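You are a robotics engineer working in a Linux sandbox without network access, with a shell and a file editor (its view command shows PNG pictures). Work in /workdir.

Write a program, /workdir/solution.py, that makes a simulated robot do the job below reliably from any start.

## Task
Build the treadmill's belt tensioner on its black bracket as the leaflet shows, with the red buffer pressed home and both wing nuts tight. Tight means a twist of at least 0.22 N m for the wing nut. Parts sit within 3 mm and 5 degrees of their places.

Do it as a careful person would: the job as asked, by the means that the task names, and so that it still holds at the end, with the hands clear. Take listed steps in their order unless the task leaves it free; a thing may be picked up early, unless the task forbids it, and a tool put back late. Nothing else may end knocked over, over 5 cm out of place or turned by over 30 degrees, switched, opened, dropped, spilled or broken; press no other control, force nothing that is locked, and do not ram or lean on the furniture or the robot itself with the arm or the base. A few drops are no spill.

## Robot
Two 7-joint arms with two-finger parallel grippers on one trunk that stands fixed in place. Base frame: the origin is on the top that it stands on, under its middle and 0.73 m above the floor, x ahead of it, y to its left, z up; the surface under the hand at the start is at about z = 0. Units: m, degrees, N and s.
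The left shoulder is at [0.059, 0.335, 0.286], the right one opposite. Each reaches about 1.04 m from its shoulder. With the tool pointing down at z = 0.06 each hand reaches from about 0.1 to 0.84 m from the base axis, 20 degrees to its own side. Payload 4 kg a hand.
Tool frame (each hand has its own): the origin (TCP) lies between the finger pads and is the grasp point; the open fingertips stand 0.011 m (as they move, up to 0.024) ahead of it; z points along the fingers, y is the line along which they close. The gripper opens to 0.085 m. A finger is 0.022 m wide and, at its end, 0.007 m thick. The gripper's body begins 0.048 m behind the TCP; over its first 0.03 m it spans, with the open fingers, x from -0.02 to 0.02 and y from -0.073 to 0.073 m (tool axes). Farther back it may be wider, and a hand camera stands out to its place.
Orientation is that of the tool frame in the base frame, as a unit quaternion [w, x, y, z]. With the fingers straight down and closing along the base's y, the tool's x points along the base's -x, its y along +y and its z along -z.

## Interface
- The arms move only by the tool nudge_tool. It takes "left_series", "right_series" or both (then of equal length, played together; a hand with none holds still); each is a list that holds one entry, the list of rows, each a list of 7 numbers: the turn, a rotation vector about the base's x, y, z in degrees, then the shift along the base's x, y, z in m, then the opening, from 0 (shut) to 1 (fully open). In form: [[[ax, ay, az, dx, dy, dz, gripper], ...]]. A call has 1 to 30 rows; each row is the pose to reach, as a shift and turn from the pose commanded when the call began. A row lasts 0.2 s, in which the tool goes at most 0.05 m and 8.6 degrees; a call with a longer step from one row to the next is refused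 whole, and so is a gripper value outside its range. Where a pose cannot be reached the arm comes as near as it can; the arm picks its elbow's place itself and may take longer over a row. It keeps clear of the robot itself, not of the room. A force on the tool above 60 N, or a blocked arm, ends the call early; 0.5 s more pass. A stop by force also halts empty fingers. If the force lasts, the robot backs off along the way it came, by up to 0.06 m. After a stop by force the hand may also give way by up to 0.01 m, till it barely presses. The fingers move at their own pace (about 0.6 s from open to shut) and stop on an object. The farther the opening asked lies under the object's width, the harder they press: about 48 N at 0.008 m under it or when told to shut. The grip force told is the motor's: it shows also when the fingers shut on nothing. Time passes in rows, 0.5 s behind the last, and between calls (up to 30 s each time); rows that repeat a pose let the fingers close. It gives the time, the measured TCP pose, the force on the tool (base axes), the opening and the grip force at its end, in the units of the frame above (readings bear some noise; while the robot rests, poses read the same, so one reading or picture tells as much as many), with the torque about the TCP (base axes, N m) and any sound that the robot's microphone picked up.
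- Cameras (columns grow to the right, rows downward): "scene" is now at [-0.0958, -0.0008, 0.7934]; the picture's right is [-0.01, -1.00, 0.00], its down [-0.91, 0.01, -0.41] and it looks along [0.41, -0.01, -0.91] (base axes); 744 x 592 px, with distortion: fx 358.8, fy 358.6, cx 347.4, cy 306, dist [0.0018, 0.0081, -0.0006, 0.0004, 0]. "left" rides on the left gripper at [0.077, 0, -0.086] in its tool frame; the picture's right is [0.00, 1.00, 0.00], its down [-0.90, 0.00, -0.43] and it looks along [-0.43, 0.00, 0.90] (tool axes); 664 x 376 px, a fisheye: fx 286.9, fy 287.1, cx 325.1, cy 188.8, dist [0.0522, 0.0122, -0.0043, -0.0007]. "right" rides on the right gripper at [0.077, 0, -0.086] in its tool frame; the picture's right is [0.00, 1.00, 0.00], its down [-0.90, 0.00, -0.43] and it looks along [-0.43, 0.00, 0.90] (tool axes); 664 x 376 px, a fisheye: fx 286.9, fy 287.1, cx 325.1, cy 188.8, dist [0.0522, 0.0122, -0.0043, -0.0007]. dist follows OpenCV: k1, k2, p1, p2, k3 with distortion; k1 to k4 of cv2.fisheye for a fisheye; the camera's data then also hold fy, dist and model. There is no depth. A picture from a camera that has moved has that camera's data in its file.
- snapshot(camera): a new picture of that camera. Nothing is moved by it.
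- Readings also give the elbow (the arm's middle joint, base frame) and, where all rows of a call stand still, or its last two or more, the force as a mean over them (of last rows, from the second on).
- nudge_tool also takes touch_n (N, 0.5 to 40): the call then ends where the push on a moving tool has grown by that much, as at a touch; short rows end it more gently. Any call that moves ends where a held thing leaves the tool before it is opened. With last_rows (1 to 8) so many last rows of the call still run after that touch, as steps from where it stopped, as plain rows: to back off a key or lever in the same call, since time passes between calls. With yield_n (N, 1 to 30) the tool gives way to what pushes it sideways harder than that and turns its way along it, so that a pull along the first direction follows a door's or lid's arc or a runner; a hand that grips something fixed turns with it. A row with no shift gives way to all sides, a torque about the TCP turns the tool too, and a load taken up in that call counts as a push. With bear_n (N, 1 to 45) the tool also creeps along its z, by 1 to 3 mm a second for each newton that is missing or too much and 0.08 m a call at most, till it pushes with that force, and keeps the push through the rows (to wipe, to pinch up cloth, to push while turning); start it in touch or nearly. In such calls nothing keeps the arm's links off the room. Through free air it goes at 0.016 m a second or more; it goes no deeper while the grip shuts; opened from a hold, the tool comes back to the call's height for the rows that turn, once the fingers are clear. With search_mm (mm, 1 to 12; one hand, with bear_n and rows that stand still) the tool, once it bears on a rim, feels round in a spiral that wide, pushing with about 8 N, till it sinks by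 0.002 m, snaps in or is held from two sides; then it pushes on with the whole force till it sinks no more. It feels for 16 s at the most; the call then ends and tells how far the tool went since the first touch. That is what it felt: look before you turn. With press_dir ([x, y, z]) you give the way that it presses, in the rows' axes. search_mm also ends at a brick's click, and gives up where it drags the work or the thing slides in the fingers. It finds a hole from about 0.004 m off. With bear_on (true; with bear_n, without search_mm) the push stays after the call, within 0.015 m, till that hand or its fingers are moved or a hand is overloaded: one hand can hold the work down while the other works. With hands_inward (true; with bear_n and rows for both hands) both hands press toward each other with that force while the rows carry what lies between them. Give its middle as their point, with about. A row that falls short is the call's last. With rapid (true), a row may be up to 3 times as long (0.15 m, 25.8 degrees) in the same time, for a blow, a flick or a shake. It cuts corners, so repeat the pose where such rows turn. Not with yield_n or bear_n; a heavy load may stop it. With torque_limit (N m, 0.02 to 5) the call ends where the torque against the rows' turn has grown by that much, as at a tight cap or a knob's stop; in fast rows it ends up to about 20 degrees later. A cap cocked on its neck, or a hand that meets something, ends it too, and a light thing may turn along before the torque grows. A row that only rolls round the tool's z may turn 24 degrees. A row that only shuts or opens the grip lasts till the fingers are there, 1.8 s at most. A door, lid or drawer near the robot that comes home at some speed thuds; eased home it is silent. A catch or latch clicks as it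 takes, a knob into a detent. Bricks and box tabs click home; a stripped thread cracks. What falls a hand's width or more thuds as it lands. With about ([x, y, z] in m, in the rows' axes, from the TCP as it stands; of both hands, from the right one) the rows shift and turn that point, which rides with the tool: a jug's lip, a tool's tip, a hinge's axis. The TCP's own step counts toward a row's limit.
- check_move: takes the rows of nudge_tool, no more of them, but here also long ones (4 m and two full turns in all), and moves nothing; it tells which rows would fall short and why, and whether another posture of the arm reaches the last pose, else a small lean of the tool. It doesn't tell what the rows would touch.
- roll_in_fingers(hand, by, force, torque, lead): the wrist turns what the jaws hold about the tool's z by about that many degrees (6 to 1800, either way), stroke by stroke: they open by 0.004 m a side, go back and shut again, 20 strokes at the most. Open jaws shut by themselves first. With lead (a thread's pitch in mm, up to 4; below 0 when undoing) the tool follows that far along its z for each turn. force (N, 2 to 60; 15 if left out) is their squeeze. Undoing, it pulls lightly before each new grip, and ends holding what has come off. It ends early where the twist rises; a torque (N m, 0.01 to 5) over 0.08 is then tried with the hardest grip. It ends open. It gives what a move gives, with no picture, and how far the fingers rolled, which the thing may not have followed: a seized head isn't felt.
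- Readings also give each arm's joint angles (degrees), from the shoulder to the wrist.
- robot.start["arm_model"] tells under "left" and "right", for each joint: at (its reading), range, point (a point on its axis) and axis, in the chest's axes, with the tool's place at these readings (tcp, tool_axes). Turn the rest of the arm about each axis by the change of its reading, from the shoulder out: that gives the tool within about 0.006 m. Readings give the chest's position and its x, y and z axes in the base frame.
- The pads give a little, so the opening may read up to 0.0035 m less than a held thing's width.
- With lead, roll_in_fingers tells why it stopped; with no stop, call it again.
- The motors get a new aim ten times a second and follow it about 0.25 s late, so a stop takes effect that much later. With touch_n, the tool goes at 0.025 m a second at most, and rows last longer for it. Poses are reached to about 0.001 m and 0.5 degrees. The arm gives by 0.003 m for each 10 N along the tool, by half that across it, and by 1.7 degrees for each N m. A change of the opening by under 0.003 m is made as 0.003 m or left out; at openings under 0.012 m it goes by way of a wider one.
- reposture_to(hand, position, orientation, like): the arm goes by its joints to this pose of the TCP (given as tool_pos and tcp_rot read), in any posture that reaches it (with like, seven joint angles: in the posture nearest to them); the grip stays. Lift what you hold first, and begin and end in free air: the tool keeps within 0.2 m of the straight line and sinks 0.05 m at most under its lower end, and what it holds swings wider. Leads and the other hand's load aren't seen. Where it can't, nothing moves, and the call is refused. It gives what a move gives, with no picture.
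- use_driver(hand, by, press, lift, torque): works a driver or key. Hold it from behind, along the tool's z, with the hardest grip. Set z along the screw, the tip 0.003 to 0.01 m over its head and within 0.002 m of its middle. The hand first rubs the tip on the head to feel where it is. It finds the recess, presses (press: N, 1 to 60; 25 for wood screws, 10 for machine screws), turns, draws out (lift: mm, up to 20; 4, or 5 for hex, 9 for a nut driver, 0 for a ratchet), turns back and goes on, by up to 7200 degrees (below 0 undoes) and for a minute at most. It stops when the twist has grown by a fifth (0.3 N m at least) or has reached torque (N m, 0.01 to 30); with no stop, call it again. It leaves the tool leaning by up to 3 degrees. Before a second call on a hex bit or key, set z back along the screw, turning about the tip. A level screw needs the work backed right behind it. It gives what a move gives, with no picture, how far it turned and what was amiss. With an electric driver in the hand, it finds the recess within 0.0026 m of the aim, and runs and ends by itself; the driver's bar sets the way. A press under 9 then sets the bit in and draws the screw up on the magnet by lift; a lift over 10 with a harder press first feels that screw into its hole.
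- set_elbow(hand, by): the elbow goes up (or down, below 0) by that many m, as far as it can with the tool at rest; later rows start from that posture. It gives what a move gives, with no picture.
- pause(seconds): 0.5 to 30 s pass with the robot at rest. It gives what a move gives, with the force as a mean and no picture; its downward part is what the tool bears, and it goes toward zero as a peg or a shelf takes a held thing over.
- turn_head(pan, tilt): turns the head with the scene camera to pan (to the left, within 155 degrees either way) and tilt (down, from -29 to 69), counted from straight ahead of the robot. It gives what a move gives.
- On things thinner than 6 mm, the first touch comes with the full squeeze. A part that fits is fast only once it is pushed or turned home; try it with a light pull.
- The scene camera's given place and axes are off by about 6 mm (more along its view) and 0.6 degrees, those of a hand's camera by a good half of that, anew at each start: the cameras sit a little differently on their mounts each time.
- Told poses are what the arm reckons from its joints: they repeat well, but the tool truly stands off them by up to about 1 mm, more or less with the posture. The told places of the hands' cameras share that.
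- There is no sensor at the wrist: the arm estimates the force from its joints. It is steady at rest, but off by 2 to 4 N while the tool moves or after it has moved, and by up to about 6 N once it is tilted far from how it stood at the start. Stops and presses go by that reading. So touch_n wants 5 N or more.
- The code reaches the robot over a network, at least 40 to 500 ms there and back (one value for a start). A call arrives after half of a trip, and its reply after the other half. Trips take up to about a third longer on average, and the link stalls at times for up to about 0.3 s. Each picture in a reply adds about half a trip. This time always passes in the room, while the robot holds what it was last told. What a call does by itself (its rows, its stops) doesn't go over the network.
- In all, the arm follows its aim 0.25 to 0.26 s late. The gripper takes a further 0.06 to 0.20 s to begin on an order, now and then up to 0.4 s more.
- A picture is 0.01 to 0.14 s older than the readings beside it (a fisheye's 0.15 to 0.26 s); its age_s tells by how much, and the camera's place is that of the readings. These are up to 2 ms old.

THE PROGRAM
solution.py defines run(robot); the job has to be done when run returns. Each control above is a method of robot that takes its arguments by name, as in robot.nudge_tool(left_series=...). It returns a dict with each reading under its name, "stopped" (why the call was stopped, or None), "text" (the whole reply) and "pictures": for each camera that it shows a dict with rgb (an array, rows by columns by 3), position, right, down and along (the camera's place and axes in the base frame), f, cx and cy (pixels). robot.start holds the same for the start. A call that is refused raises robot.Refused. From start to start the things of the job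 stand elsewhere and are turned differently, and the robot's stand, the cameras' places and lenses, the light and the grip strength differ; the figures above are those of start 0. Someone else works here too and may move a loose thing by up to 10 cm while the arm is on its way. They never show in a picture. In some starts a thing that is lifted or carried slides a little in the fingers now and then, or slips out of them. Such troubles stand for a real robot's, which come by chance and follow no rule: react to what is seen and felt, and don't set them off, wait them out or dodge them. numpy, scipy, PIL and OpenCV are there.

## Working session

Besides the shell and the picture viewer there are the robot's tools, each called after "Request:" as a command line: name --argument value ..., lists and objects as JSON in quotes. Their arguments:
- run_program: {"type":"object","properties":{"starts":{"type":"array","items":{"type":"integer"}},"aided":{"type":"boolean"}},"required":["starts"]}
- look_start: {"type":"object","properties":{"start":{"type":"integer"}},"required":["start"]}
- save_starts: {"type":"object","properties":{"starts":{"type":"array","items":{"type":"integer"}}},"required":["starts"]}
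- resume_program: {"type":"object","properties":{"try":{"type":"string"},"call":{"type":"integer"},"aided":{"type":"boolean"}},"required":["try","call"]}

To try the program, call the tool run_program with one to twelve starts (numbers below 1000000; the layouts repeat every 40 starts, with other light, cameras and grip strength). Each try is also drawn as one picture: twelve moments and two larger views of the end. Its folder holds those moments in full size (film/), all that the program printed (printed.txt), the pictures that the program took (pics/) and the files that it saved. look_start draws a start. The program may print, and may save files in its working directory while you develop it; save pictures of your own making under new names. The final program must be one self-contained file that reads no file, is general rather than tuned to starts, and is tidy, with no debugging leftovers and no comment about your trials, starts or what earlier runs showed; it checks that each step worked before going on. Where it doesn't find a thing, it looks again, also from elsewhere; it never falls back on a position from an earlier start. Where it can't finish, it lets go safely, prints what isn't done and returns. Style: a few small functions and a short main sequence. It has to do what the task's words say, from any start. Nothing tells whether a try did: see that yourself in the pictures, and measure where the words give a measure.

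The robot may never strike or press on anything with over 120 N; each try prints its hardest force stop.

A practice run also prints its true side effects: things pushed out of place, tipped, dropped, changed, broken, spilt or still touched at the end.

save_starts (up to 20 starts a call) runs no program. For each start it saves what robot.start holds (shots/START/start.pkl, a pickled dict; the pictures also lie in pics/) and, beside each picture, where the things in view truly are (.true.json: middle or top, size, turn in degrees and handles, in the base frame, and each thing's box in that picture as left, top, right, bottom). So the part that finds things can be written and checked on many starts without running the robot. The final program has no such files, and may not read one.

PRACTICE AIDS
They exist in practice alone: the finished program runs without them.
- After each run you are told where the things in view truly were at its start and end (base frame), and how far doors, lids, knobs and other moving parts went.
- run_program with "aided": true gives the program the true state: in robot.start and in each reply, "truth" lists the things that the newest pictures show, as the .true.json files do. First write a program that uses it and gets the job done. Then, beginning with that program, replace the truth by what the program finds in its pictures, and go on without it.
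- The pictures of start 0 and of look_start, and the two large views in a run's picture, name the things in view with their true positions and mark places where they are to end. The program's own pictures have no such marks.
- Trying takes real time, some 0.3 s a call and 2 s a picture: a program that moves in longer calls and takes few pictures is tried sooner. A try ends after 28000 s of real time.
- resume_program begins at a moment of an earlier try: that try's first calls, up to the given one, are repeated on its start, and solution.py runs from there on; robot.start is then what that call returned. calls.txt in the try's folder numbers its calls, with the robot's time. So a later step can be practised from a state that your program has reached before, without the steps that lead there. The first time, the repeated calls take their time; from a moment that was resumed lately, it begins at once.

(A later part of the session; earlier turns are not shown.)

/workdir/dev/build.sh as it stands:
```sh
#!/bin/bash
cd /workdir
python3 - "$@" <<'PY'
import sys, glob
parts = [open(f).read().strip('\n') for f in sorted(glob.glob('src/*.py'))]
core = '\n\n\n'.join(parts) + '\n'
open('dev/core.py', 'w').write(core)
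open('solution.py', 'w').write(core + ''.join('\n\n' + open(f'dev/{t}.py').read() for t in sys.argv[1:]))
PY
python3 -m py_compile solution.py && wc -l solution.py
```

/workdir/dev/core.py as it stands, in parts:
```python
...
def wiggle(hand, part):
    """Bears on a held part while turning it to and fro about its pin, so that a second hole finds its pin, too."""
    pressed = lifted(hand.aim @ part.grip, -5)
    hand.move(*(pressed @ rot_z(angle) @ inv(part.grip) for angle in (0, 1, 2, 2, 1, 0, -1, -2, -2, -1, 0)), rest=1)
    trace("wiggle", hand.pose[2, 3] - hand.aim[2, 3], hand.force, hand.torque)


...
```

```bash
cd /workdir && cat src/h_find.py src/i_plan.py
```

```text
# ---------------------------------------------------------------------------------------------- finding

BOARD_COLOUR = (0.78, 0.68, 0.5)
COLOURS = {  # lowest and highest hue, saturation and brightness
    "black": ((0, 0, 0), (360, 0.45, 0.42)), "grey": ((0, 0, 0.35), (360, 0.19, 9)),
    "red": ((345, 0.5, 0.15), (12, 1, 9)), "orange": ((12, 0.45, 0.5), (27, 1, 9)),
    "yellow": ((33, 0.6, 0.1), (60, 1, 9)), "blue": ((190, 0.45, 0.15), (230, 1, 9)),
}
LOOKS = {  # colour and radius from above, in the order in which the parts are sought
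    "arm": ("blue", 66), "guide": ("yellow", 40), "pulley": ("grey", 27), "buffer": ("red", 13),
    "bearing": ("orange", 13), "bush": ("yellow", 15), "spacer": ("yellow", 9), "washer": ("grey", 12),
    "nut": ("grey", 14),
}
RESTS = {  # the ways in which a part may lie
    "arm": [rot_x(roll) @ rot_y(pitch) for roll, pitch in ((0, 0), (0, 13), (0, -13), (20, 0), (-20, 0), (90, 0), (-90, 0))],
    "guide": [rot_y(0), rot_y(90), rot_x(90)],
    "nut": [rot_y(0), rot_y(180), rot_x(123), *(rot_x(90) @ rot_z(roll) for roll in (-18, 0, 18))],
    **{kind: [rot_y(tilt) for tilt in (0, 28, 100, 180)] for kind in ("bush", "buffer")},
    **{kind: [rot_y(tilt) for tilt in (0, 28, 90)] for kind in ("pulley", "bearing", "spacer")},
    "washer": [rot_y(0), rot_y(28)],
}
ROUND = ("bush", "buffer", "pulley", "bearing", "spacer", "washer")
EITHER_WAY_UP = ("pulley", "bearing", "spacer", "washer")
LEVELS = np.array([0, 9, 17])
ON_TABLE = (20, 20, 0.01, 0.01, 0.01, 20)


class Part:
    def __init__(self, kind, T):
        self.kind, self.shape, self.pose = kind, SHAPES[kind], T

    def __iter__(self):
        return iter((self.shape, self.pose))

    @property
    def middle(self):
        return apply(self.pose, self.shape.middle)


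def turned(shape, T, turn):
    """A pose turned about the middle of its shape."""
    middle = apply(T, shape.middle)
    return pose(middle, turn) @ pose(-middle) @ T


def resting(shape, turn, level):
    """The pose, turned like this, that has its middle over the origin and its lowest point at a level."""
    T = placed(turn, -turn[:3, :3] @ shape.middle)
    return lifted(T, level - apply(T, shape.corners)[:, 2].min())


def shows_holes(T, views):
    """Above zero where the pictures show the guide's holes in the bottom face that this pose gives it."""
    spots, score = apply(T, [(0, y, 0) for y in (24, -24, 16, -16, 31, -31)]), 0
    for view in views:
        facing = dot(unit(view.eye - T[:3, 3]), -T[:3, 2])
        if facing > 0.35 and view.shows(spots).all():
            holes, inner, outer = view.colours(spots)[:, :2].sum(1).reshape(3, 2)
            score += facing * (0.87 - (holes / np.minimum(inner, outer)).mean()) / norm(view.eye - T[:3, 3])
    return score


def tidied(kind, T, views, up=UP):
    """Of the poses that look alike, the one that is the right way up if it can be, with a level y axis if round."""
    shape = SHAPES[kind]
    flipped = turned(shape, T, 180 * T[:3, 1])
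    if kind == "guide":
        return max(T, flipped, key=lambda T: shows_holes(T, views) + 1e-4 * T[:3, 2] @ up)
    T = flipped if kind in EITHER_WAY_UP and T[2, 2] < 0 else T
    return T @ rot_z(heading(T[2])) if kind in ROUND else T


def fit_lying(kind, middle, views, level=11):
    """The pose of a part that lies about a place and a level, and how well the pictures agree with it."""
    shape = SHAPES[kind]
    guesses = [pose(middle) @ rot_z(yaw) @ resting(shape, rest, level - middle[2]) for rest in RESTS[kind]
               for yaw in range(0, 1 if kind in ROUND and abs(rest[2, 2]) > 0.99 else 360, 15)]
    blur = max(1, 10 * shape.radius / norm(views[0].eye - middle))
    reach = 8 + shape.radius / 8
    T, quality = scan(shape, guesses, views, (reach, reach, 13), blur)
    T = T @ rot_z(heading(T[2])) if kind in ROUND else T
    axis = abs(T[2, :3]).argmax()
    square = refine(shape, turned(shape, T, swing(T[:3, axis] * T[2, axis], UP)), views, LEVEL, (2, 2, 1.5, 1.5))
    if agreement(shape, square, views) > quality - 0.04:
        T = square
    if kind == "nut" and abs(T[2, 2]) < 0.25:
        T = turned(shape, T, swing(T[:3, 2], T[:3, 2] * (1, 1, 0)))
    drop = min(LEVELS - apply(T, shape.corners)[:, 2].min(), key=abs)
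    if abs(drop) < 3:
        T = refine(shape, lifted(T, drop), views, ON_TABLE, (3, 2, 2))
    return T, quality


def fit_held(part, views, squeeze):
    """Where a part sits in the hand: about where it was taken, unless the pictures clearly show that it has slid."""
    views = [view.from_hand() for view in views]
    shape = Group([(part.shape, np.diag([1, squeeze if part.kind == "buffer" else 1, 1, 1]) @ part.grip)], part.grip)
    firm = refine(shape, part.grip, views, (1.5, 0.3, 0.4, 0.7, 1, 0.7))
    fits = [(firm, agreement(shape, firm, views))]
    for angles, doubt in (([0], 0.19), (range(-40, 41, 4), 0.26)):
        guesses = [pose((0, 0, 18), (0, angle, 0)) @ pose((0, 0, -18)) @ part.grip for angle in angles]
        slid, quality = scan(shape, guesses, views, (10, 1, 10), 1, (4, 0.5, 4, 2, 5, 2))
        fits.append((slid, quality - doubt))
    trace("held", part.kind, *(x for T, q in fits for x in (inv(part.grip) @ T, q)), grip=part.grip, squeeze=squeeze)
    return max(fits, key=lambda fit: fit[1])[0]


class Overview:
    """Pictures from above, laid onto planes over the table to look for patches of colour."""

    def __init__(self, views, misses_of):
        self.views, self.misses_of = views, misses_of
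        self.places = np.moveaxis(np.mgrid[5:22:8, -50:560:2, -640:640:2], 0, -1)[..., [1, 2, 0]]
        self.pixels = [np.float32(view.project(self.places)) for view in views]
        self.area = self.places[0, ..., 0] < 440
        self.weights = [self.worth(view, self.places[1]) for view in views]

    @staticmethod
    def worth(view, places):
        return (330 / norm(places - view.eye)) ** 4

    def best_views(self, place, things):
        views = [view.among(things) for view in self.views]
        around = place + 15 * np.vstack([np.eye(3), -np.eye(3)[:2], np.zeros(3)])
        return sorted(views, key=lambda view: -self.worth(view, place) * view.shows(around).mean() ** 2)[:3]

    def patches(self, colour, radius, things):
        """The places that look most like a patch of this colour and size, best first."""
        low, high = np.array(COLOURS[colour])
        found, total = 0, 0.15
        for view, pixels, weight in zip(self.views, self.pixels, self.weights):
            hsv, free = cv2.cvtColor(view.rgb * view.balance, cv2.COLOR_RGB2HSV), view.among(things).unblocked()
            match = ((hsv[..., 0] - low[0]) % 360 <= (high[0] - low[0] - 1e-3) % 360) & (hsv >= low)[..., 1:].all(-1) & (hsv <= high)[..., 1:].all(-1)
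            both = np.float32(np.dstack([match * free, free]))
            match, free = np.moveaxis([cv2.remap(both, plane, None, cv2.INTER_LINEAR) for plane in pixels], -1, 0)
            found, total = found + weight * match, total + weight * free
        off = 2 * norm(np.moveaxis(np.mgrid[-45:46, -45:46], 0, -1))
        inner, outer = off <= radius, (off > radius + 6) & (off < radius + 20)
        scores = np.array([cv2.filter2D(plane, -1, inner / inner.sum() - outer / outer.sum()) for plane in self.area * found / total])
        least = max(0.04, 0.3 * scores.max())
        while scores.max() > least:
            place = self.places[np.unravel_index(scores.argmax(), scores.shape)]
            yield place, scores.max()
            scores[:, norm((self.places[0] - place)[..., :2]) < 1.3 * radius + 4] = 0

    def find_board(self):
        """The pose of the board, which has the bracket at its origin."""
        whole, fits = Shape(SHAPES["bracket"].solids + PLATE.solids + BOARD.solids[:1], spacing=4), []
        for place, _ in islice(self.patches("black", 66, [(TRUNK, np.eye(4))]), 3):
            guesses = [pose((*place[:2], 17)) @ rot_z(yaw) @ pose(-PLATE.middle * (1, 1, 0)) for yaw in range(0, 360, 5)]
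            fits.append(scan(whole, guesses, self.best_views(place, []), (48, 48, 0), 3, ON_TABLE))
        if not fits or max(quality for _, quality in fits) < 0.4:
            raise Trouble("the bracket is not to be seen")
        return refine(BOARD, max(fits, key=lambda fit: fit[1])[0], self.views, ON_TABLE)

    def keep_to(self, board):
        """Limits the search to the board's surroundings, and balances the pictures by its colour."""
        wood = apply(board, list(product(range(-250, 370, 15), range(70, 235, 15), [-8])))
        for view in self.views:
            alike = [other for other in self.views if other.mount is view.mount and other.shows(wood).any()]
            view.balance = np.float32(BOARD_COLOUR / np.median(np.vstack(
                [other.colours(wood[other.shows(wood)]) for other in alike]), 0))
        area = Shape([box(-430, 105, -400, 244, -99, 99), box(105, 540, -400, 296, -99, 99)])
        self.area = area.distance(apply(inv(board), self.places[0])) < 0

    def find(self, kind, count, things, least):
        """Up to so many parts of a kind that the pictures show at least this well."""
        fits = []
        for place, score in islice(self.patches(*LOOKS[kind], things), count + 2 if count else 0):
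            T, quality = fit_lying(kind, place, self.best_views(place, things))
            if quality > least:
                part = Part(kind, tidied(kind, T, self.views))
                fits.append((quality * score ** 0.2 * 0.85 ** self.misses_of(part), part))
        return [part for _, part in sorted(fits, key=lambda fit: -fit[0])[:count]]

    def find_parts(self, kinds, things, plate):
        """The parts of these kinds among the things that are known. The lettered plate is searched last."""
        parts = []
        for kind in sorted(set(kinds), key=list(LOOKS).index):
            is_grey = LOOKS[kind][0] == "grey"
            found = self.find(kind, kinds.count(kind), things + parts + [plate] * is_grey, 0.5)
            parts += found + self.find(kind, is_grey * (kinds.count(kind) - len(found)), things + parts + found, 0.63)
        return parts
# --------------------------------------------------------------------------------------------- planning

Step = namedtuple("Step", "kind base x z entry straddle")
STEPS = [  # where each part sits on its base, how far above that it engages, and the opening that presses it
    Step("bush", "bracket", 0, 0, 20, 13), Step("buffer", "bracket", 50, 0, 21, 0), Step("arm", "bracket", 0, 8, 11.5, 22),
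    Step("washer", "bracket", 0, 22, 21, 13), Step("nut", "bracket", 0, 26, 17, None),
    Step("spacer", "arm", 95, 12, 40, 13), Step("bearing", "arm", 95, 24, 29.7, 14), Step("pulley", "arm", 95, 24, 9, 34),
    Step("bearing", "arm", 95, 43, 14, 14), Step("washer", "arm", 95, 52, 22, 13), Step("nut", "arm", 95, 56, 18, None),
    Step("guide", "bracket", 138, 0, 25, 0),
]
HUB, PITCH, TWIST = 10, 1.25, 0.42

Faces = namedtuple("Faces", "width low high tips headings places cost", defaults=(range(0, 360, 15), [np.eye(4)], 0))
WING_TIPS = Faces(39, 11, 18, 6.5, (90, 270), cost=30)
NUT_ENDS = Faces(19, -3, 3, -7, (0, 180), [pose((0, 0, 9.5), (90, 0, 0))], cost=60)
FACES = {  # where a part can be held: how wide it is between which heights, and how far down the fingertips go
    "bush": [Faces(18, 8, 22, 9), Faces(30, 0, 8, 1)], "buffer": [Faces(16, 8, 23, 9), Faces(26, 0, 8, 1)],
    "washer": [Faces(25, 0, 4, 0.5)], "spacer": [Faces(18, 0, 12, 1.5)], "bearing": [Faces(30, 0, 9, 5)],
    "pulley": [Faces(55, 0, 28, 0.5)],
    "arm": [Faces(36, 0, 12, 1.5, (0, 180), [pose((x, 0, 0)) for x in (-5, 5, 15, 25, 40, 55, 70, 105)])],
    "nut": [Faces(16, 0, HUB, 2, (0, 180)), WING_TIPS, NUT_ENDS],
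    "guide": [Faces(72, 32, 62, 37, (0, 180)), Faces(72, 0, 30, 5, (0, 180)), Faces(18, 32, 62, 37, (90, 270)),
              Faces(62, -9, 9, -8, (0, 180), [pose((0, y, 31)) @ SIDEWAYS for y in (-18, 0, 18)], cost=40)],
}
Hold = namedtuple("Hold", "cost grip width")
Goals = namedtuple("Goals", "poses costs lean on_seat")


def covered(faces, poses):
    """How long a stretch of the faces lies between the pads, for poses of the faces in the tool frame."""
    lines = list(product((-1, 1), (-1.4, 0, 1.4), np.linspace(faces.low, faces.high, 9)))
    points = apply(poses, [(x, side * faces.width / 2, z) for side, x, z in lines])
    behind = fingertip(faces.width) - points[..., 2]
    inside = (abs(points[..., 0]) < 10.7) & (behind > 0.2) & (behind > abs(points[..., 0]) - 8.5) & (behind < 36)
    return inside.reshape(-1, 2, 27).mean(2).min(1) * (faces.high - faces.low)


def holds_on(faces, part, hand, relief):
    """The ways of taking a part by some faces; the fingers go as far down as their surroundings allow."""
    middle = (faces.low + faces.high) / 2
    frames = chain(part.pose, faces.places, [rot_z(a) for a in faces.headings])
    roll = wrap(2 * heading(frames[0, 2])) / 2 if faces is WING_TIPS and abs(part.pose[2, 2]) < 0.7 else 0
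    ways = chain(pose((0, 0, middle), (0, 0, np.clip(roll, -22, 22))), [rot_y(a) for a in range(0, 360, 10)],
                 [pose((x, 0, middle - faces.tips - fingertip(faces.width))) for x in (0, -3.5, 3.5, -7, 7)])
    tools, frames = chain(frames, ways), np.repeat(frames, len(ways), 0)
    steepest = 6 if faces is WING_TIPS and part.pose[2, 2] < 0.7 else 22 if faces is NUT_ENDS else 62
    keep = (lean_of(tools) < steepest) & np.isfinite(hand.strain(tools))
    tools, frames = tools[keep], frames[keep]
    upward = UP - tools[:, :3, 1] * tools[:, 2:3, 1]
    for most in (2, 2, 2, 2, 4, 8):
        lack = np.clip(0.4 - relief.room(tools, closing_fingers(faces.width), 2), 0, most)
        tools[:, :3, 3] += lack[:, None] * upward / upward[:, 2:]
    rests = inv(tools) @ frames
    stretch = covered(faces, rests)
    costs = (40 / np.clip(stretch, 0.1, 14) + 0.4 * abs(apply(rests, (0, 0, middle))[:, 0]) + faces.cost
             + 0.1 * norm(apply(tools, (0, 0, 18)) - part.middle) + hand.strain(tools) + hand.strain(lifted(tools, 90)))
    keep = (stretch > 2) & np.isfinite(costs)
    costs = costs[keep] + relief.crowding(tools[keep], faces.width)
    return [Hold(cost, inv(tool) @ part.pose, faces.width) for cost, tool in zip(costs, tools[keep]) if cost < np.inf]


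def seat_goals(step, seat, lean):
    """The poses in which a part may be let go on its seat."""
    yaws = {"arm": [0], "guide": [0, 180]}.get(step.kind, range(0, 360, 15))
    drops = [drop + (step.entry - HUB) * (step.kind == "nut") for drop in (0, 2, 4.5, 8, 12)]
    drops = [drop for drop in drops if drop < step.entry - 3.5]
    poses = chain([lifted(seat, drop) for drop in drops], [rot_z(yaw) for yaw in yaws])
    return Goals(poses, 2.0 * np.repeat(drops, len(yaws)), lean, True)


def upright_turns(part):
    """The ways in which a part may be set down so that it stands; a small one that lay may drop the last bit."""
    righting = swing(part.pose[:3, 2], UP)
    tilts = (0, 14, 27, 35) if norm(righting) > 45 and part.kind != "guide" else (0,)
    yaws = [rot_z(yaw) for yaw in range(0, 360, 30)]
    return chain(yaws, [pose(turn=righting - tilt * unit(righting)) for tilt in tilts], part.pose)


def lying_turns(part):
    """The ways in which a part may be laid on its side, so that a hand can stand it up from there."""
    sides = {"arm": [rot_x(90)], "nut": [rot_x(90), rot_x(123), rot_x(150)]}.get(part.kind, [rot_y(90)])
    sides = [part.pose] if abs(part.pose[2, 2]) < 0.3 else sides
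    return [rot_z(way - heading(side[:3, 2])) @ side for side in sides for way in (60, 90, 120, -60, -90, -120)]


def board_goals(part, turns, board, fitters, relief):
    """The poses, turned in one of these ways, in which a part may be laid on the board for a hand that can fit it."""
    spots = apply(board, list(product(range(-230, 350, 20), range(-50, 210, 20), [-8])))
    shifts = [pose(spot) for spot in spots]
    strains = np.min([hand.strain(chain(shifts, upright_tool(0, 0, 25))) for hand in fitters], 0)
    goals = []
    for turn in turns:
        poses = chain(shifts, resting(part.shape, turn, 0))
        corners = apply(inv(board) @ poses, part.shape.corners[::5]) * (1, 1, 0)
        is_free = (BOARD.solids[0].distance(corners - 12 * UP) < 0).all(1) & (relief.room(poses, part.shape.points, 14) > -0.5)
        costs = (strains + norm(spots - apply(board, FREE_MIDDLE)) / 15 + (angle_between(turn[:3, 2], UP) / 5.5) ** 2
                 + 15 * (relief.room(poses, part.shape.points, 30) < -0.5) + np.where(is_free, 0, np.inf))
        goals += [(poses[k], costs[k]) for k in np.argsort(costs)[:150] if costs[k] < np.inf]
    return Goals(np.array([T for T, _ in goals]), np.array([cost for _, cost in goals]), 66, False)


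def best_goals(hand, hold, goals, relief, slack=0):
    """The best few of the goals for a part that is held in this way, with their costs."""
    tools = goals.poses @ inv(hold.grip)
    costs = goals.costs + hand.strain(tools) + hand.strain(lifted(tools, 80))
    if goals.on_seat:
        costs += 1.5 * np.maximum(norm((apply(tools, (0, 0, 18)) - goals.poses[:, :3, 3])[:, :2]) - 16, 0)
    best = np.argsort(costs)
    best = best[np.isfinite(costs[best]) & (lean_of(tools[best]) < goals.lean)]
    best = best[relief.room(tools[best], hull(hold.width)[1][::5], 7) > 3][:120]
    costs = costs[best] + relief.crowding(lifted(tools[best], slack), hold.width)
    return [(costs[k], goals.poses[best[k]]) for k in np.argsort(costs)[:4] if costs[k] < np.inf]


def ranked_plans(hands, holds, goals, relief):
    """The cheapest ways of taking a part to one of the goals, as (cost, hand, hold, goal)."""
    plans = []
    for hand, extra in hands.items() if len(goals.poses) else ():
        leans = [np.degrees(np.arccos(min((goals.poses[:, 2, :3] @ -hold.grip[2, :3]).max(), 1))) for hold in holds[hand]]
        order = np.argsort([hold.cost + 2 * (lean / 12) ** 2 for hold, lean in zip(holds[hand], leans)])
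        found = ((holds[hand][k], cost, goal) for k in [k for k in order if leans[k] < goals.lean][:250]
                 for cost, goal in best_goals(hand, holds[hand][k], goals, relief)[:1])
        plans += [(extra + hold.cost + cost, hand, hold, goal) for hold, cost, goal in islice(found, 25)]
    return sorted(plans, key=lambda plan: plan[0])


def shoves(hand, part, board, relief):
    """Yields ways of pushing a part to a freer place with the shut fingers, as (cost, hand, first pose, last pose)."""
    for way, turn, lean, length in product(range(0, 360, 20), (90, -90), (0, 20, -20), (25, 45)):
        frame = pose(part.middle) @ rot_z(way)
        ahead, aside, _ = apply(inv(frame) @ part.pose, part.shape.points).T
        steps = [pose(share * length * frame[:3, 0]) for share in np.linspace(0, 1, 8)]
        behind = pose((ahead[abs(aside) < 16].min() - 12, 0, 0), (lean, 0, 0))
        tools = chain(steps, frame @ behind @ upright_tool(0, 0, fingertip(0), turn))
        drop = relief.room(tools, hull(0)[0], 2).min() - 1.5
        tools, places = lifted(tools, -drop), chain(steps[2:], part.pose)
        floors = relief.room(places, part.shape.points, 0)
        if drop > 0 and floors.min() > -1.5 and floors[-1] < 3 and relief.room(tools, hull(0)[1], 14).min() > 3:
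            crowded = sum(relief.room(places[-1], part.shape.points, margin) < -1.5 for margin in (4, 7, 14, 30))
            remote = norm(places[-1, :3, 3] - apply(board, FREE_MIDDLE))
            yield hand.strain(tools).max() + 15 * crowded + 0.7 * remote + length / 3, hand, tools[0], tools[-1]


def sights(hand, part, relief):
    """Pairs of poses from which a hand can have a close look at a part, best first."""
    leans = [rot_x(0)] + [rot_z(a) @ rot_x(lean) @ rot_z(-a) for lean in (18, 36) for a in range(0, 360, 45)]
    tools = chain(pose(part.middle), leans, [rot_z(yaw) @ DOWN for yaw in range(0, 360, 30)],
                  [pose((-50, 0, -distance)) for distance in (100, 130, 170)])
    pairs = tools[:, None] @ [pose((0, side * (50 + 0.4 * part.shape.radius), 0)) for side in (-1, 1)]
    costs = hand.strain(pairs).mean(1) + norm(tools[:, :3, 3] - part.middle) / 8
    if part.kind == "guide":  # one of its end faces has to show, to tell where its holes are
        costs += 300 * np.maximum(0.65 - abs(unit(apply(pairs, MOUNT[:3, 3]) - part.middle) @ part.pose[:3, 2]).max(1), 0)
    return [pairs[k] for k in np.argsort(costs) if costs[k] < np.inf and relief.is_well_clear(pairs[k], hand.points()).all()]
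```

```bash
cd /workdir && cat src/j_table.py src/k_take.py src/l_place.py
```

```text
# ------------------------------------------------------------------------------------------------ table

SURVEY = [(370, 450, 0), (370, 120, 0), (210, 120, 15), (240, 520, 15)]


class Missing(Trouble):
    """A part is not where it was thought to be."""


class Job:
    """What is known of the table, and the two hands that work on it."""

    def __init__(self, robot):
        self.hands = [Hand(robot, "right"), Hand(robot, "left")]
        self.ground, self.board = Relief([(TRUNK, np.eye(4))]), None
        self.loose, self.fitted, self.misses, self.surveys = [], [], [], 0

    def things(self, but=None):
        return [part for part in self.fitted + self.loose if part is not but]

    def steps_left(self):
        return STEPS[len(self.fitted[1:]):]

    def relief(self, but=None):
        return Relief(self.things(but), self.ground)

    def base(self, step):
        return next(part for part in self.fitted if part.kind == step.base)

    def seat(self, step):
        return self.base(step).pose @ pose((step.x, 0, step.z))

    def misses_of(self, part):
        """How often a part was not found, or not caught, at the place where this one lies."""
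        return sum(kind == part.kind and norm(place - part.middle) < 15 for kind, place in self.misses)

    def park(self, hand):
        if not np.allclose(hand.aim, hand.rest) and (hand.is_twisted() or not hand.travel(hand.rest, self.relief())):
            hand.straighten()

    def use(self, hand):
        """Makes room for a hand, and sees to it that its arm is in the usual posture."""
        for other in self.hands:
            if other is not hand:
                self.park(other)
        if hand.is_twisted():
            hand.straighten()

    def sweep(self, hand):
        """Pictures of one hand's side of the table, from other places than the last time."""
        self.use(hand)
        hand.opening, shift = OPEN, [(0, 0, 0), (-30, -50, 0), (-15, 60, 0)][self.surveys % 3]
        poses = [upright_tool(x, hand.side * y, 275) @ rot_y(-lean) for x, y, lean in np.add(SURVEY, shift)]
        views = [hand.look() for T in poses if hand.travel(T, self.relief())]
        hand.mount = find_mount(views) if hand.mount is MOUNT else hand.mount
        for view in views:
            view.mount = hand.mount
        return views

    def survey(self):
        """Looks over the table for the parts that are still needed."""
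        overview = Overview([view for hand in self.hands for view in self.sweep(hand)], self.misses_of)
        self.surveys += 1
        if self.board is None:
            self.board = overview.find_board()
            self.ground = Relief([(shape, self.board) for shape in (BOARD, PLATE, BEHIND)], self.ground)
            self.fitted = [Part("bracket", self.board)]
        overview.keep_to(self.board)
        kinds = [step.kind for step in self.steps_left()]
        self.loose = overview.find_parts(kinds, [(TRUNK, np.eye(4)), *self.fitted], (PLATE, self.board))
        trace("survey", self.board, *(f"{p.kind} {np.round(p.middle)}" for p in self.loose))

    def goal_sets(self, part, step, seat_too=True):
        """Yields where a part may go next, the best kind of place first."""
        seat, relief = self.seat(step), self.relief(but=part)
        above = chain(pose(seat[:3, 3]), [upright_tool(0, 0, 25, yaw) for yaw in (120, 180, 240)])
        fitters = [hand for hand in self.hands if hand.strain(above).min() < np.inf] or self.hands
        if seat_too:
            yield seat_goals(step, seat, 16)
        yield board_goals(part, upright_turns(part), self.board, fitters, relief)
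        if seat_too and part.kind not in ("buffer", "arm", "guide"):
            yield seat_goals(step, seat, 56)
        yield board_goals(part, lying_turns(part), self.board, fitters, relief)

    def plans(self, part, step, favourite):
        """Yields ways of bringing a part nearer to its seat, best first."""
        relief = self.relief()
        is_level = np.ptp(self.ground.heights[self.ground.cells(apply(part.pose, part.shape.corners))]) < 1
        usable = [faces for faces in FACES[part.kind] if is_level or faces is not WING_TIPS]
        holds = {hand: [hold for faces in usable for hold in holds_on(faces, part, hand, relief)] for hand in self.hands}
        hands = {hand: 0 if hand is favourite else 8 for hand in self.hands}
        for goals in self.goal_sets(part, step):
            yield from ranked_plans(hands, holds, goals, self.relief(but=part))[:18:3]

    def approach(self, options, part):
        """Brings an empty hand to the first of some (hand, poses) that it can go through."""
        relief = self.relief(but=part)
        for hand, (first, *then) in options:
            self.use(hand)
            if norm(turn_of(first @ inv(hand.aim))) < 25 and norm((first - hand.aim)[:2, 3]) < 25:
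                if not hand.move(first, step=10, rest=1):
                    return hand, then
            elif hand.travel(first, relief, then):
                return hand, then
        raise Trouble(f"the {part.kind} cannot be reached on its seat")
# --------------------------------------------------------------------------------------- taking parts up

def inspect(job, hand, part):
    """Has a close look at a loose part, to know just how it lies. Tells whether the hand got there."""
    job.use(hand)
    hand.opening, relief = OPEN, job.relief()
    for first, second in sights(hand, part, relief)[:12:2]:
        if hand.travel(first, relief, [second]):
            views = [hand.look()]
            hand.move(second, rest=2)
            views = [view.among(job.things(but=part)) for view in (*views, hand.look())]
            level = max(11, apply(part.pose, part.shape.corners)[:, 2].min() - 6)
            T, quality = fit_lying(part.kind, part.middle, views, level)
            trace("inspect", hand.name, part.kind, part.pose, T, quality)
            if quality < (0.58 if job.misses_of(part) < 2 else 0.4):
                raise Missing(f"the {part.kind} is no longer where it was")
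            part.pose = tidied(part.kind, T, views, part.pose[:3, 2])
            return True
    return False


def shove(job, part):
    """Pushes a part a little way with the shut fingers, to where there is more room for taking it."""
    relief = job.relief(but=part)
    part.pose = lifted(part.pose, -relief.room([part.pose], part.shape.points, 0)[0])
    ways = [way for hand in job.hands for way in shoves(hand, part, job.board, relief) if way[0] < np.inf]
    for _, hand, first, last in sorted(ways, key=lambda way: way[0])[:12:2]:
        job.use(hand)
        hand.opening = 0
        if hand.travel(lifted(first, 2 * part.shape.radius), job.relief(), [first, last]):
            trace("shove", hand.name, first, last)
            if not hand.move(first, step=4, touch_n=9):
                hand.move(last, step=4, touch_n=12)
            way = (hand.aim - first)[:3, 3] * (1, 1, 0)
            part.pose = pose(way - 4 * unit(way)) @ part.pose
            back = pose(-3 * unit(way)) @ hand.aim
            hand.move(back, lifted(back, 2 * part.shape.radius), step=10)
            return


def grip(job, hand, part, hold):
    """Looks once more from just above a part, takes it and lifts it."""
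    views = [hand.look().among(job.things(but=part))]
    T, quality = scan(part.shape, [part.pose], views, (4, 4, 0), 1, (2, 2, 0.01, 0.01, 0.01, 2))
    trace("before grip", (T - part.pose)[:3, 3], quality)
    if quality < 0.38:
        raise Missing(f"the {part.kind} is no longer where it was")
    part.pose, tool = T, T @ inv(hold.grip)
    hand.move(placed(tool, (*tool[:2, 3], hand.aim[2, 3])))
    hand.move(lifted(tool, -2.2 if hold.width == WING_TIPS.width else -0.5), step=4, touch_n=9)
    trace("down", (hand.pose - tool)[:3, 3], hand.force)
    if hand.height_over(tool) < 2:
        hand.move(opening=hold.width - (5 if part.kind == "buffer" else 9), rest=2)
        hand.heard = ""
        trace("grip", hand.gap, hand.force, hand.is_holding, (hand.pose - tool)[:3, 3])
        part.grip = inv(lifted(tool, hand.height_over(tool))) @ part.pose
        if hand.is_holding and -6 < hand.gap - hold.width < 3 and not hand.move(lifted(hand.aim, 25), step=10):
            hand.load = apply(part.grip, part.shape.points)
            return
    hand.let_go(hold.width)
    raise Trouble(f"the fingers did not get hold of the {part.kind}")


def pick_up(job, part, step, favourite):
    """Takes a part in the best way that can be carried through. Gives the hand and its hold, if there is one."""
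    for cost, hand, hold, goal in job.plans(part, step, favourite):
        job.use(hand)
        hand.opening = min(hold.width + PLAY, OPEN)
        tool = part.pose @ inv(hold.grip)
        onward = next(hand.routes(tool, goal @ inv(hold.grip), job.relief(but=part)), None)
        clear = apply(part.pose, part.shape.corners)[:, 2].max() - apply(tool, hull(hold.width)[0])[:, 2].min()
        if onward and hand.travel(lifted(tool, clear + 8), job.relief(), [tool, *onward]):
            trace("plan", hand.name, cost, hold.width, "lean", lean_of(tool), "then", lean_of(goal @ inv(hold.grip)), goal)
            grip(job, hand, part, hold)
            return hand, hold
    return None


def fetch(job, step):
    """Finds a part for a step and takes it up; one that gives trouble is pushed elsewhere for the next try."""
    parts = [part for part in job.loose if part.kind == step.kind]
    if not parts:
        raise Missing(f"no {step.kind} is to be seen")
    part = min(parts, key=lambda part: (job.misses_of(part), norm(part.middle - job.seat(step)[:3, 3])))
    active = max(job.hands, key=lambda hand: norm((hand.aim - hand.rest)[:3, 3]))
    likely = [hand for _, hand, _, _ in islice(job.plans(part, step, active), 1)]
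    try:
        looker = next((hand for hand in likely + job.hands if inspect(job, hand, part)), None)
        taken = job.misses_of(part) % 3 < 2 and pick_up(job, part, step, looker)
    except Trouble:
        job.misses.append((part.kind, part.middle))
        raise
    if not taken:
        job.misses.append((part.kind, part.middle))
        shove(job, part)
        raise Trouble(f"the {step.kind} could not be taken as it lay")
    return part, *taken
# ------------------------------------------------------------------------------------------ placing parts

PECKS = [np.zeros(2)] + [apply(rot_z(angle), (radius, 0, 0))[:2]
                         for radius, step in ((0.9, 60), (1.8, 30), (2.7, 20)) for angle in range(0, 360, step)]


def locate(job, step, views, held):
    """Finds just where the base of a step stands now, with the round parts on it. Gives how it has moved."""
    base = job.base(step)
    members = [base] + [part for done, part in zip(STEPS, job.fitted[1:]) if done.base == step.base and done.kind in ROUND]
    group = Group(members + [(PLATE, base.pose)] * (base.kind == "bracket"), base.pose)
    views = [view.among(part for part in job.things(but=held) if part not in members) for view in views]
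    T = refine(group, base.pose, views, (3, 3, 0.3, 0.01, 0.01, 1.5), (7, 5, 4, 3, 2, 2, 1.5, 1.5))
    trace("base", inv(base.pose) @ T, agreement(group, T, views))
    moved = T @ inv(base.pose)
    for part in members:
        part.pose = moved @ part.pose
    return moved


def hover(job, hand, part, hold, goal, step):
    """Brings a held part over a goal, and looks how it is held and where its seat is. Gives the goal as seen."""
    relief, views = job.relief(but=part), []
    tool = goal @ inv(part.grip)
    over = lifted(tool, 26 - relief.room([goal], part.shape.points, 2)[0])
    for shift in ((0, 50, 0), (-50, 0, 0), (0, -50, 0)) if step else ():
        if hand.travel(lifted(pose(tool[:3, :3] @ shift * (1, 1, 0)) @ over, 25), relief, [over, tool]):
            views.append(hand.look())
    if not hand.travel(over, relief, [tool]):
        return None
    views.append(hand.look())
    if not hand.is_holding:
        raise Missing(f"the {part.kind} has slipped out of the fingers")
    part.grip = fit_held(part, views[-2:], hand.gap / hold.width)
    hand.load = apply(part.grip, part.shape.points)
    if step:
        goal = locate(job, step, [view.among([(part.shape, view.tool @ part.grip)]) for view in views], part) @ goal
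    return goal


def wiggle(hand, part):
    """Bears on a held part while turning it to and fro about its pin, so that a second hole finds its pin, too."""
    pressed = lifted(hand.aim @ part.grip, -5)
    hand.move(*(pressed @ rot_z(angle) @ inv(part.grip) for angle in (0, 1, 2, 2, 1, 0, -1, -2, -2, -1, 0)), rest=1)
    trace("wiggle", hand.pose[2, 3] - hand.aim[2, 3], hand.force, hand.torque)


def insert(hand, part, tool, engaged):
    """Lowers a held part onto its pin, and feels round till the hand gets below a height. Tells whether it did."""
    hand.move(lifted(tool, (hand.aim - tool)[2, 3] - 21), step=10, rest=1)
    for shift in PECKS:
        target = pose((*shift, -1)) @ tool
        if shift.any():
            hand.move(lifted(target, hand.height_over(target) + 2.5), rest=1)
        hand.move(target, step=2, touch_n=7)
        trace("peck", shift, (hand.pose - tool)[:3, 3], hand.force, hand.gap, engaged - tool[2, 3])
        if part.kind == "arm" and hand.pose[2, 3] > engaged:
            wiggle(hand, part)
        part.pose, high = hand.pose @ part.grip, hand.height_over(tool)
        if part.kind != "nut" and high > 2 and hand.pose[2, 3] < engaged + 4 * (part.kind == "arm"):
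            hand.move(lifted(target, max(high - 13, -8)), step=1.5, touch_n=26 - np.clip(hand.force[2] - 3, 0, 15))
            trace("push", (hand.pose - tool)[:3, 3], hand.force, hand.gap)
        if hand.pose[2, 3] < engaged:
            return True
    hand.move(lifted(hand.aim, 14), step=10)
    return False


def lay_down(hand, part, tool):
    hand.move(lifted(tool, 5), step=10, rest=1)
    hand.move(lifted(tool, 0.5), step=1.5, touch_n=6)
    trace("laid", (hand.pose - tool)[:3, 3], hand.force)
    part.pose = hand.pose @ part.grip


def bring_over(job, hand, part, hold, step, seat_too):
    """Brings a held part over the best goal that the hand can get to. Gives that goal, and the set it is from."""
    relief = job.relief(but=part)
    for goals in job.goal_sets(part, step, seat_too):
        for _, goal in best_goals(hand, hold._replace(grip=part.grip), goals, relief, slack=2.2):
            goal = hover(job, hand, part, hold, goal, step if goals.on_seat else None)
            if goal is not None:
                return goal, goals
    raise Trouble(f"there is nowhere to put the {part.kind}")


def deliver(job, hand, part, hold, step):
    """Puts a held part on its pin, or else on the board, to be taken anew. Tells whether it is on its pin."""
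    for attempt in range(6):
        goal, goals = bring_over(job, hand, part, hold, step, seat_too=attempt < 3)
        tool = goal @ inv(part.grip)
        is_crowded = job.relief(but=part).crowding(lifted(tool, 3.5)[None], hold.width)[0] == np.inf
        if is_crowded or lean_of(tool) > goals.lean + 5:
            continue
        engaged = (tool + job.seat(step) - goal)[2, 3] + step.entry - 2.5
        if not goals.on_seat:
            lay_down(hand, part, tool)
        elif not insert(hand, part, tool, engaged):
            continue
        hand.let_go(hold.width, 12 if part.kind == "arm" else 16 + 2 * part.shape.middle[2])
        return goals.on_seat
    raise Trouble(f"the {part.kind} does not go where it should")
```

```bash
cd /workdir && cat src/m_fasten.py src/n_main.py; cat dev/t_log.py dev/t_dev.py
```

```text
# ------------------------------------------------------------------------------------ pressing and turning

STIFFNESS, HARDEST = 3.3, 51


def press_poses(job, last, part, step, turn):
    """Ways (hand, poses) of setting the fingertips on a part at its seat, on both sides of its pin; best first."""
    seat, relief = job.seat(step), job.relief(but=part)
    top = 12 if part.kind == "arm" else 2 * part.shape.middle[2]
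    yaws = lean_and_yaw(last.aim)[1] + np.arange(0, 360, 15)
    tools = chain(pose(seat[:3, 3]), [upright_tool(0, 0, top + fingertip(step.straddle), yaw) for yaw in yaws])
    crowded = relief.room(tools, hull(step.straddle)[1], 7) < 3
    options = []
    for hand in job.hands:
        detours = abs(angle_between(tools[:, :3, 0], last.aim[:3, 0]) - turn) / 2 if hand is last else 60
        costs = 100 * crowded + hand.strain(tools) + detours
        options += [(costs[k], hand, tools[k]) for k in np.argsort(costs)[:3] if costs[k] < np.inf]
    above = max(part.pose[2, 3] - seat[2, 3], 0) + 12
    return [(hand, (lifted(T, above), T)) for _, hand, T in sorted(options, key=lambda option: option[0])]


def bear_down(hand, tool, is_home):
    """Pushes ever harder, till a part is at home or gives way no more. Gives the height that is left over a pose."""
    high = hand.height_over(tool)
    for _ in range(25):
        trace("press", hand.force[2], high, hand.force, hand.gap, hand.heard)
        if is_home(high):
            break
        hand.move(lifted(hand.aim, -min((HARDEST - hand.force[2]) / STIFFNESS, 5)), step=2, rest=1)
        gain, high = high - hand.height_over(tool), hand.height_over(tool)
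        if gain < 0.25 and hand.force[2] > HARDEST - 4:
            break
    return high


def press(job, last, part, step, again):
    """Presses a part home, as told by the height of the fingertips, or by the snap of the buffer."""
    def has_snapped():
        return part.kind == "buffer" and "snap" in last.heard + hand.heard

    def is_home(high):
        return has_snapped() or high < (-1.2 if part.kind == "buffer" else 0.9) and (part.kind != "arm" or hand.force[2] > 15)

    hand, (tool,) = job.approach(press_poses(job, last, part, step, 90 * again), part)
    hand.move(opening=step.straddle, rest=1)
    if hand.gap > step.straddle + 4:
        part.pose = lifted(part.pose, 15)
        hand.let_go(hand.gap, 15)
        raise Trouble(f"the {part.kind} sits too high on its pin")
    hand.move(lifted(tool, -4), step=2, touch_n=9)
    if again:
        hand.move(*[pose((*shift, hand.height_over(tool) - 4)) @ tool for shift in PECKS[18::-1]], step=1)
    high = bear_down(hand, tool, is_home)
    hand.move(lifted(tool, high + 3), step=3)
    hand.let_go(step.straddle, 8)
    if high < (-1.2 if part.kind == "buffer" else -2.5) and not has_snapped():
        raise Missing(f"the {part.kind} is not on its pin")
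    part.pose = lifted(job.seat(step), high * (high > 2.4))
    if high > 2.4 and not has_snapped():
        raise Trouble(f"the {part.kind} sticks on its pin")


def stroke_poses(job, last, nut, seat):
    """Ways (hand, poses) of turning a wing nut by half a turn, best first."""
    relief, options = job.relief(but=nut), []
    for hand, off in product(job.hands, (0, -22, 22, -44, 44)):
        yaw = heading(seat[:3, 3] - hand.shoulder) + 270 + off
        tools = chain(upright_tool(*seat[:3, 3] + (2 + fingertip(16)) * UP, yaw), [rot_z(a) for a in range(0, 181, 30)])
        cost = hand.strain(tools).mean() + 20 * (hand is not last) + 100 * (relief.room(tools, hull(48)[1], 14).min() < 0)
        options.append((cost, hand, (lifted(tools[3], 30), *tools[::3])))
    return [(hand, poses) for cost, hand, poses in sorted(options, key=lambda option: option[0]) if cost < np.inf]


def find_wings(job, hand, nut, start):
    """Looks from above which way the wings of a nut on its thread point."""
    hand.move(lifted(start @ rot_z(90), 30), opening=48, rest=2)
    guesses = [nut.pose @ rot_z(yaw) for yaw in range(0, 180, 10)]
    views = [hand.look().among(job.things(but=nut))]
    T, quality = scan(nut.shape, guesses, views, (2, 2, 0), 1, (1.5, 1.5, 0.5, 0.5, 0.5, 20))
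    trace("nut", inv(nut.pose) @ T, quality)
    if quality > 0.45:
        nut.pose = placed(rot_z(heading(T[:3, 0])), nut.pose[:3, 3])


def screw(hand, start, angle, height):
    """Turns a wing nut by its hub, half a turn at a stroke, till it has withstood the twist twice running.

    Gives whether it has, and how high it still stands by the turns that were made.
    """
    def at(angle, height):
        return lifted(start @ rot_z(angle), max(height, -0.5))

    hand.move(at(angle, 30))
    hand.move(at(angle, height), step=4, touch_n=9)
    stops = 0
    for _ in range(22):
        hand.move(opening=0, rest=2)
        if abs(hand.gap - 16) > 3.5:
            break
        goals = [at(a, height - 0.7 - (a - angle) / 360 * PITCH) for a in np.linspace(angle, 180, 3)[1:]]
        stopped = hand.move(*goals, torque_limit=TWIST)
        turned_by = (lean_and_yaw(start)[1] - lean_and_yaw(hand.aim)[1] - angle + 90) % 360 - 90
        trace("stroke", angle, turned_by, hand.gap, hand.force, hand.torque, (hand.pose - start)[:3, 3], height, str(stopped)[:60], hand.heard)
        stops = 0 if not stopped else stops + 1 if turned_by < 30 else 1
        angle, height = angle + turned_by, height - turned_by / 360 * PITCH
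        if stops == 2:
            break
        hand.move(opening=48, rest=2)
        if angle > 160:
            angle -= 180
            hand.move(at(angle + 90, height), at(angle, height))
    return stops == 2, height


def tighten(job, last, nut, step, again):
    """Screws a wing nut down till it is tight, and checks by the count of turns that it has come to its seat."""
    seat = job.seat(step)
    height = np.clip(nut.pose[2, 3] - seat[2, 3], 0, step.entry - HUB)
    nut.pose = placed(nut.pose, lifted(seat, height)[:3, 3]) @ rot_z(60 * again)
    hand, (start, *_) = job.approach(stroke_poses(job, last, nut, seat), nut)
    find_wings(job, hand, nut, start)
    is_tight, height = screw(hand, start, (lean_and_yaw(start)[1] - heading(nut.pose[:3, 0]) + 20) % 180 - 20, height)
    is_gone = hand.gap < 11
    hand.let_go(48 - PLAY)
    if is_gone:
        raise Missing("the wing nut is not on its thread")
    nut.pose = placed(nut.pose, lifted(seat, max(height, 0))[:3, 3])
    find_wings(job, hand, nut, start)
    if not is_tight or height > 2.5:
        raise Trouble("the wing nut is not tight on its seat")


def fasten(job, hand, part, step):
    """Presses or screws a part home. It is taken anew only if it merely perches on its pin. Tells whether it is home."""
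    for attempt in range(4):
        try:
            (tighten if step.kind == "nut" else press)(job, hand, part, step, again=attempt > 0)
        except Trouble as trouble:
            is_perched = step.kind != "nut" and (part.pose - job.seat(step))[2, 3] > step.entry - 2
            if isinstance(trouble, Missing) or attempt and is_perched:
                raise
            print(f"{step.kind}: {trouble}")
        else:
            job.loose.remove(part)
            job.fitted.append(part)
            trace("FITTED", step.kind)
            return True
    return False
# ------------------------------------------------------------------------------------------ the assembly

def install(job, step):
    """Does one step of the leaflet, with further tries where something goes wrong. Tells whether it is done."""
    is_lost = False
    for _ in range(12):
        try:
            if is_lost or job.board is None:
                job.survey()
            is_lost = False
            part, hand, hold = fetch(job, step)
            if deliver(job, hand, part, hold, step):
                return fasten(job, hand, part, step)
        except Trouble as trouble:
            print(f"{step.kind}: {trouble}")
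            is_lost = isinstance(trouble, Missing) or any(len(hand.load) for hand in job.hands)
            for hand in job.hands:
                hand.set_down()
    return False


def run(robot):
    job = Job(robot)
    try:
        for hand in job.hands:
            hand.straighten()
        for step in STEPS:
            if not install(job, step):
                break
        for hand in job.hands:
            job.park(hand)
    except Trouble as trouble:
        print(trouble)
    if job.steps_left():
        print("Not done:", ", ".join(step.kind for step in job.steps_left()))
import pickle, time, os
np.set_printoptions(suppress=True, precision=2, linewidth=170)
class Logged:
    """Development only: records every call and reply."""
    def __init__(self, robot):
        self.robot, self.start, self.Refused = robot, robot.start, robot.Refused
        self.file = open('calls.pkl', 'wb'); self.truth = {}; self.n = 0; self.clock = 0
        self.note('start', {}, dict(robot.start))
    def note(self, name, args, reply):
        pickle.dump((name, args, reply), self.file); self.file.flush()
        if isinstance(reply, dict):
            self.clock = reply.get('clock', self.clock)
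            for t in reply.get('truth') or []:
                self.truth[(t['name'], round(t['centre'][0], 2), round(t['centre'][1], 2))] = t
    def __getattr__(self, name):
        def call(**args):
            self.n += 1
            try: reply = getattr(self.robot, name)(**args)
            except self.Refused as e:
                print('REFUSED', name, e); self.note(name, args, str(e)); raise
            self.note(name, args, dict(reply))
            if name == 'check_move' and 'short' in reply['text']: print('   check:', reply['text'][:150].replace('\n', ' '))
            if reply.get('stopped') and 'as much as was asked' not in reply['stopped']: print('   STOP', self.n, name, reply['stopped'][:200])
            return reply
        return call
ROBOT = None
def short(x):
    if isinstance(x, np.ndarray) and x.shape == (4, 4):
        return '<' + short(x[:3, 3]) + ' ' + short(turn_of(x)) + '>'
    if isinstance(x, np.ndarray): return ','.join(f'{v:.1f}' for v in x)
    return f'{x:.2f}' if isinstance(x, (float, np.floating)) else str(x)
TRACE = open('trace.txt', 'w')
TRACES = open('trace.pkl', 'wb')
def trace(*args, **more):
    pickle.dump((ROBOT.n, [a if isinstance(a, (str, float, int, np.ndarray, np.floating)) else str(a) for a in args], more), TRACES); TRACES.flush()
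    print(f'{ROBOT.n} {ROBOT.clock:.0f}s', *map(short, args), file=TRACE, flush=True)
import builtins, traceback
SAID = []
def print(*args, **kw):
    if kw: return builtins.print(*args, **kw)
    trace('!', *args)
    if not str(args[0]).startswith('  ') and SAID.count(args) < 2: builtins.print(ROBOT.n, *args)
    SAID.append(args)
plain_run = run
def run(robot):
    global ROBOT
    ROBOT = Logged(robot); t0 = time.time()
    try: plain_run(ROBOT)
    except Exception as e: print('CRASH', repr(e)); traceback.print_exc(file=TRACE)
    finally: trace('end real', time.time() - t0, 'cpu', time.process_time())

plain_fetch = fetch
def fetch(job, step):
    trace('fetch', step.kind, board=job.board, loose=[(p.kind, p.pose) for p in job.loose], fitted=[(p.kind, p.pose) for p in job.fitted])
    return plain_fetch(job, step)
```

```bash
cd /workdir && dev/build.sh t_log t_dev && cp -r src bak/src_ctx9a
```

```text
1621 solution.py
```

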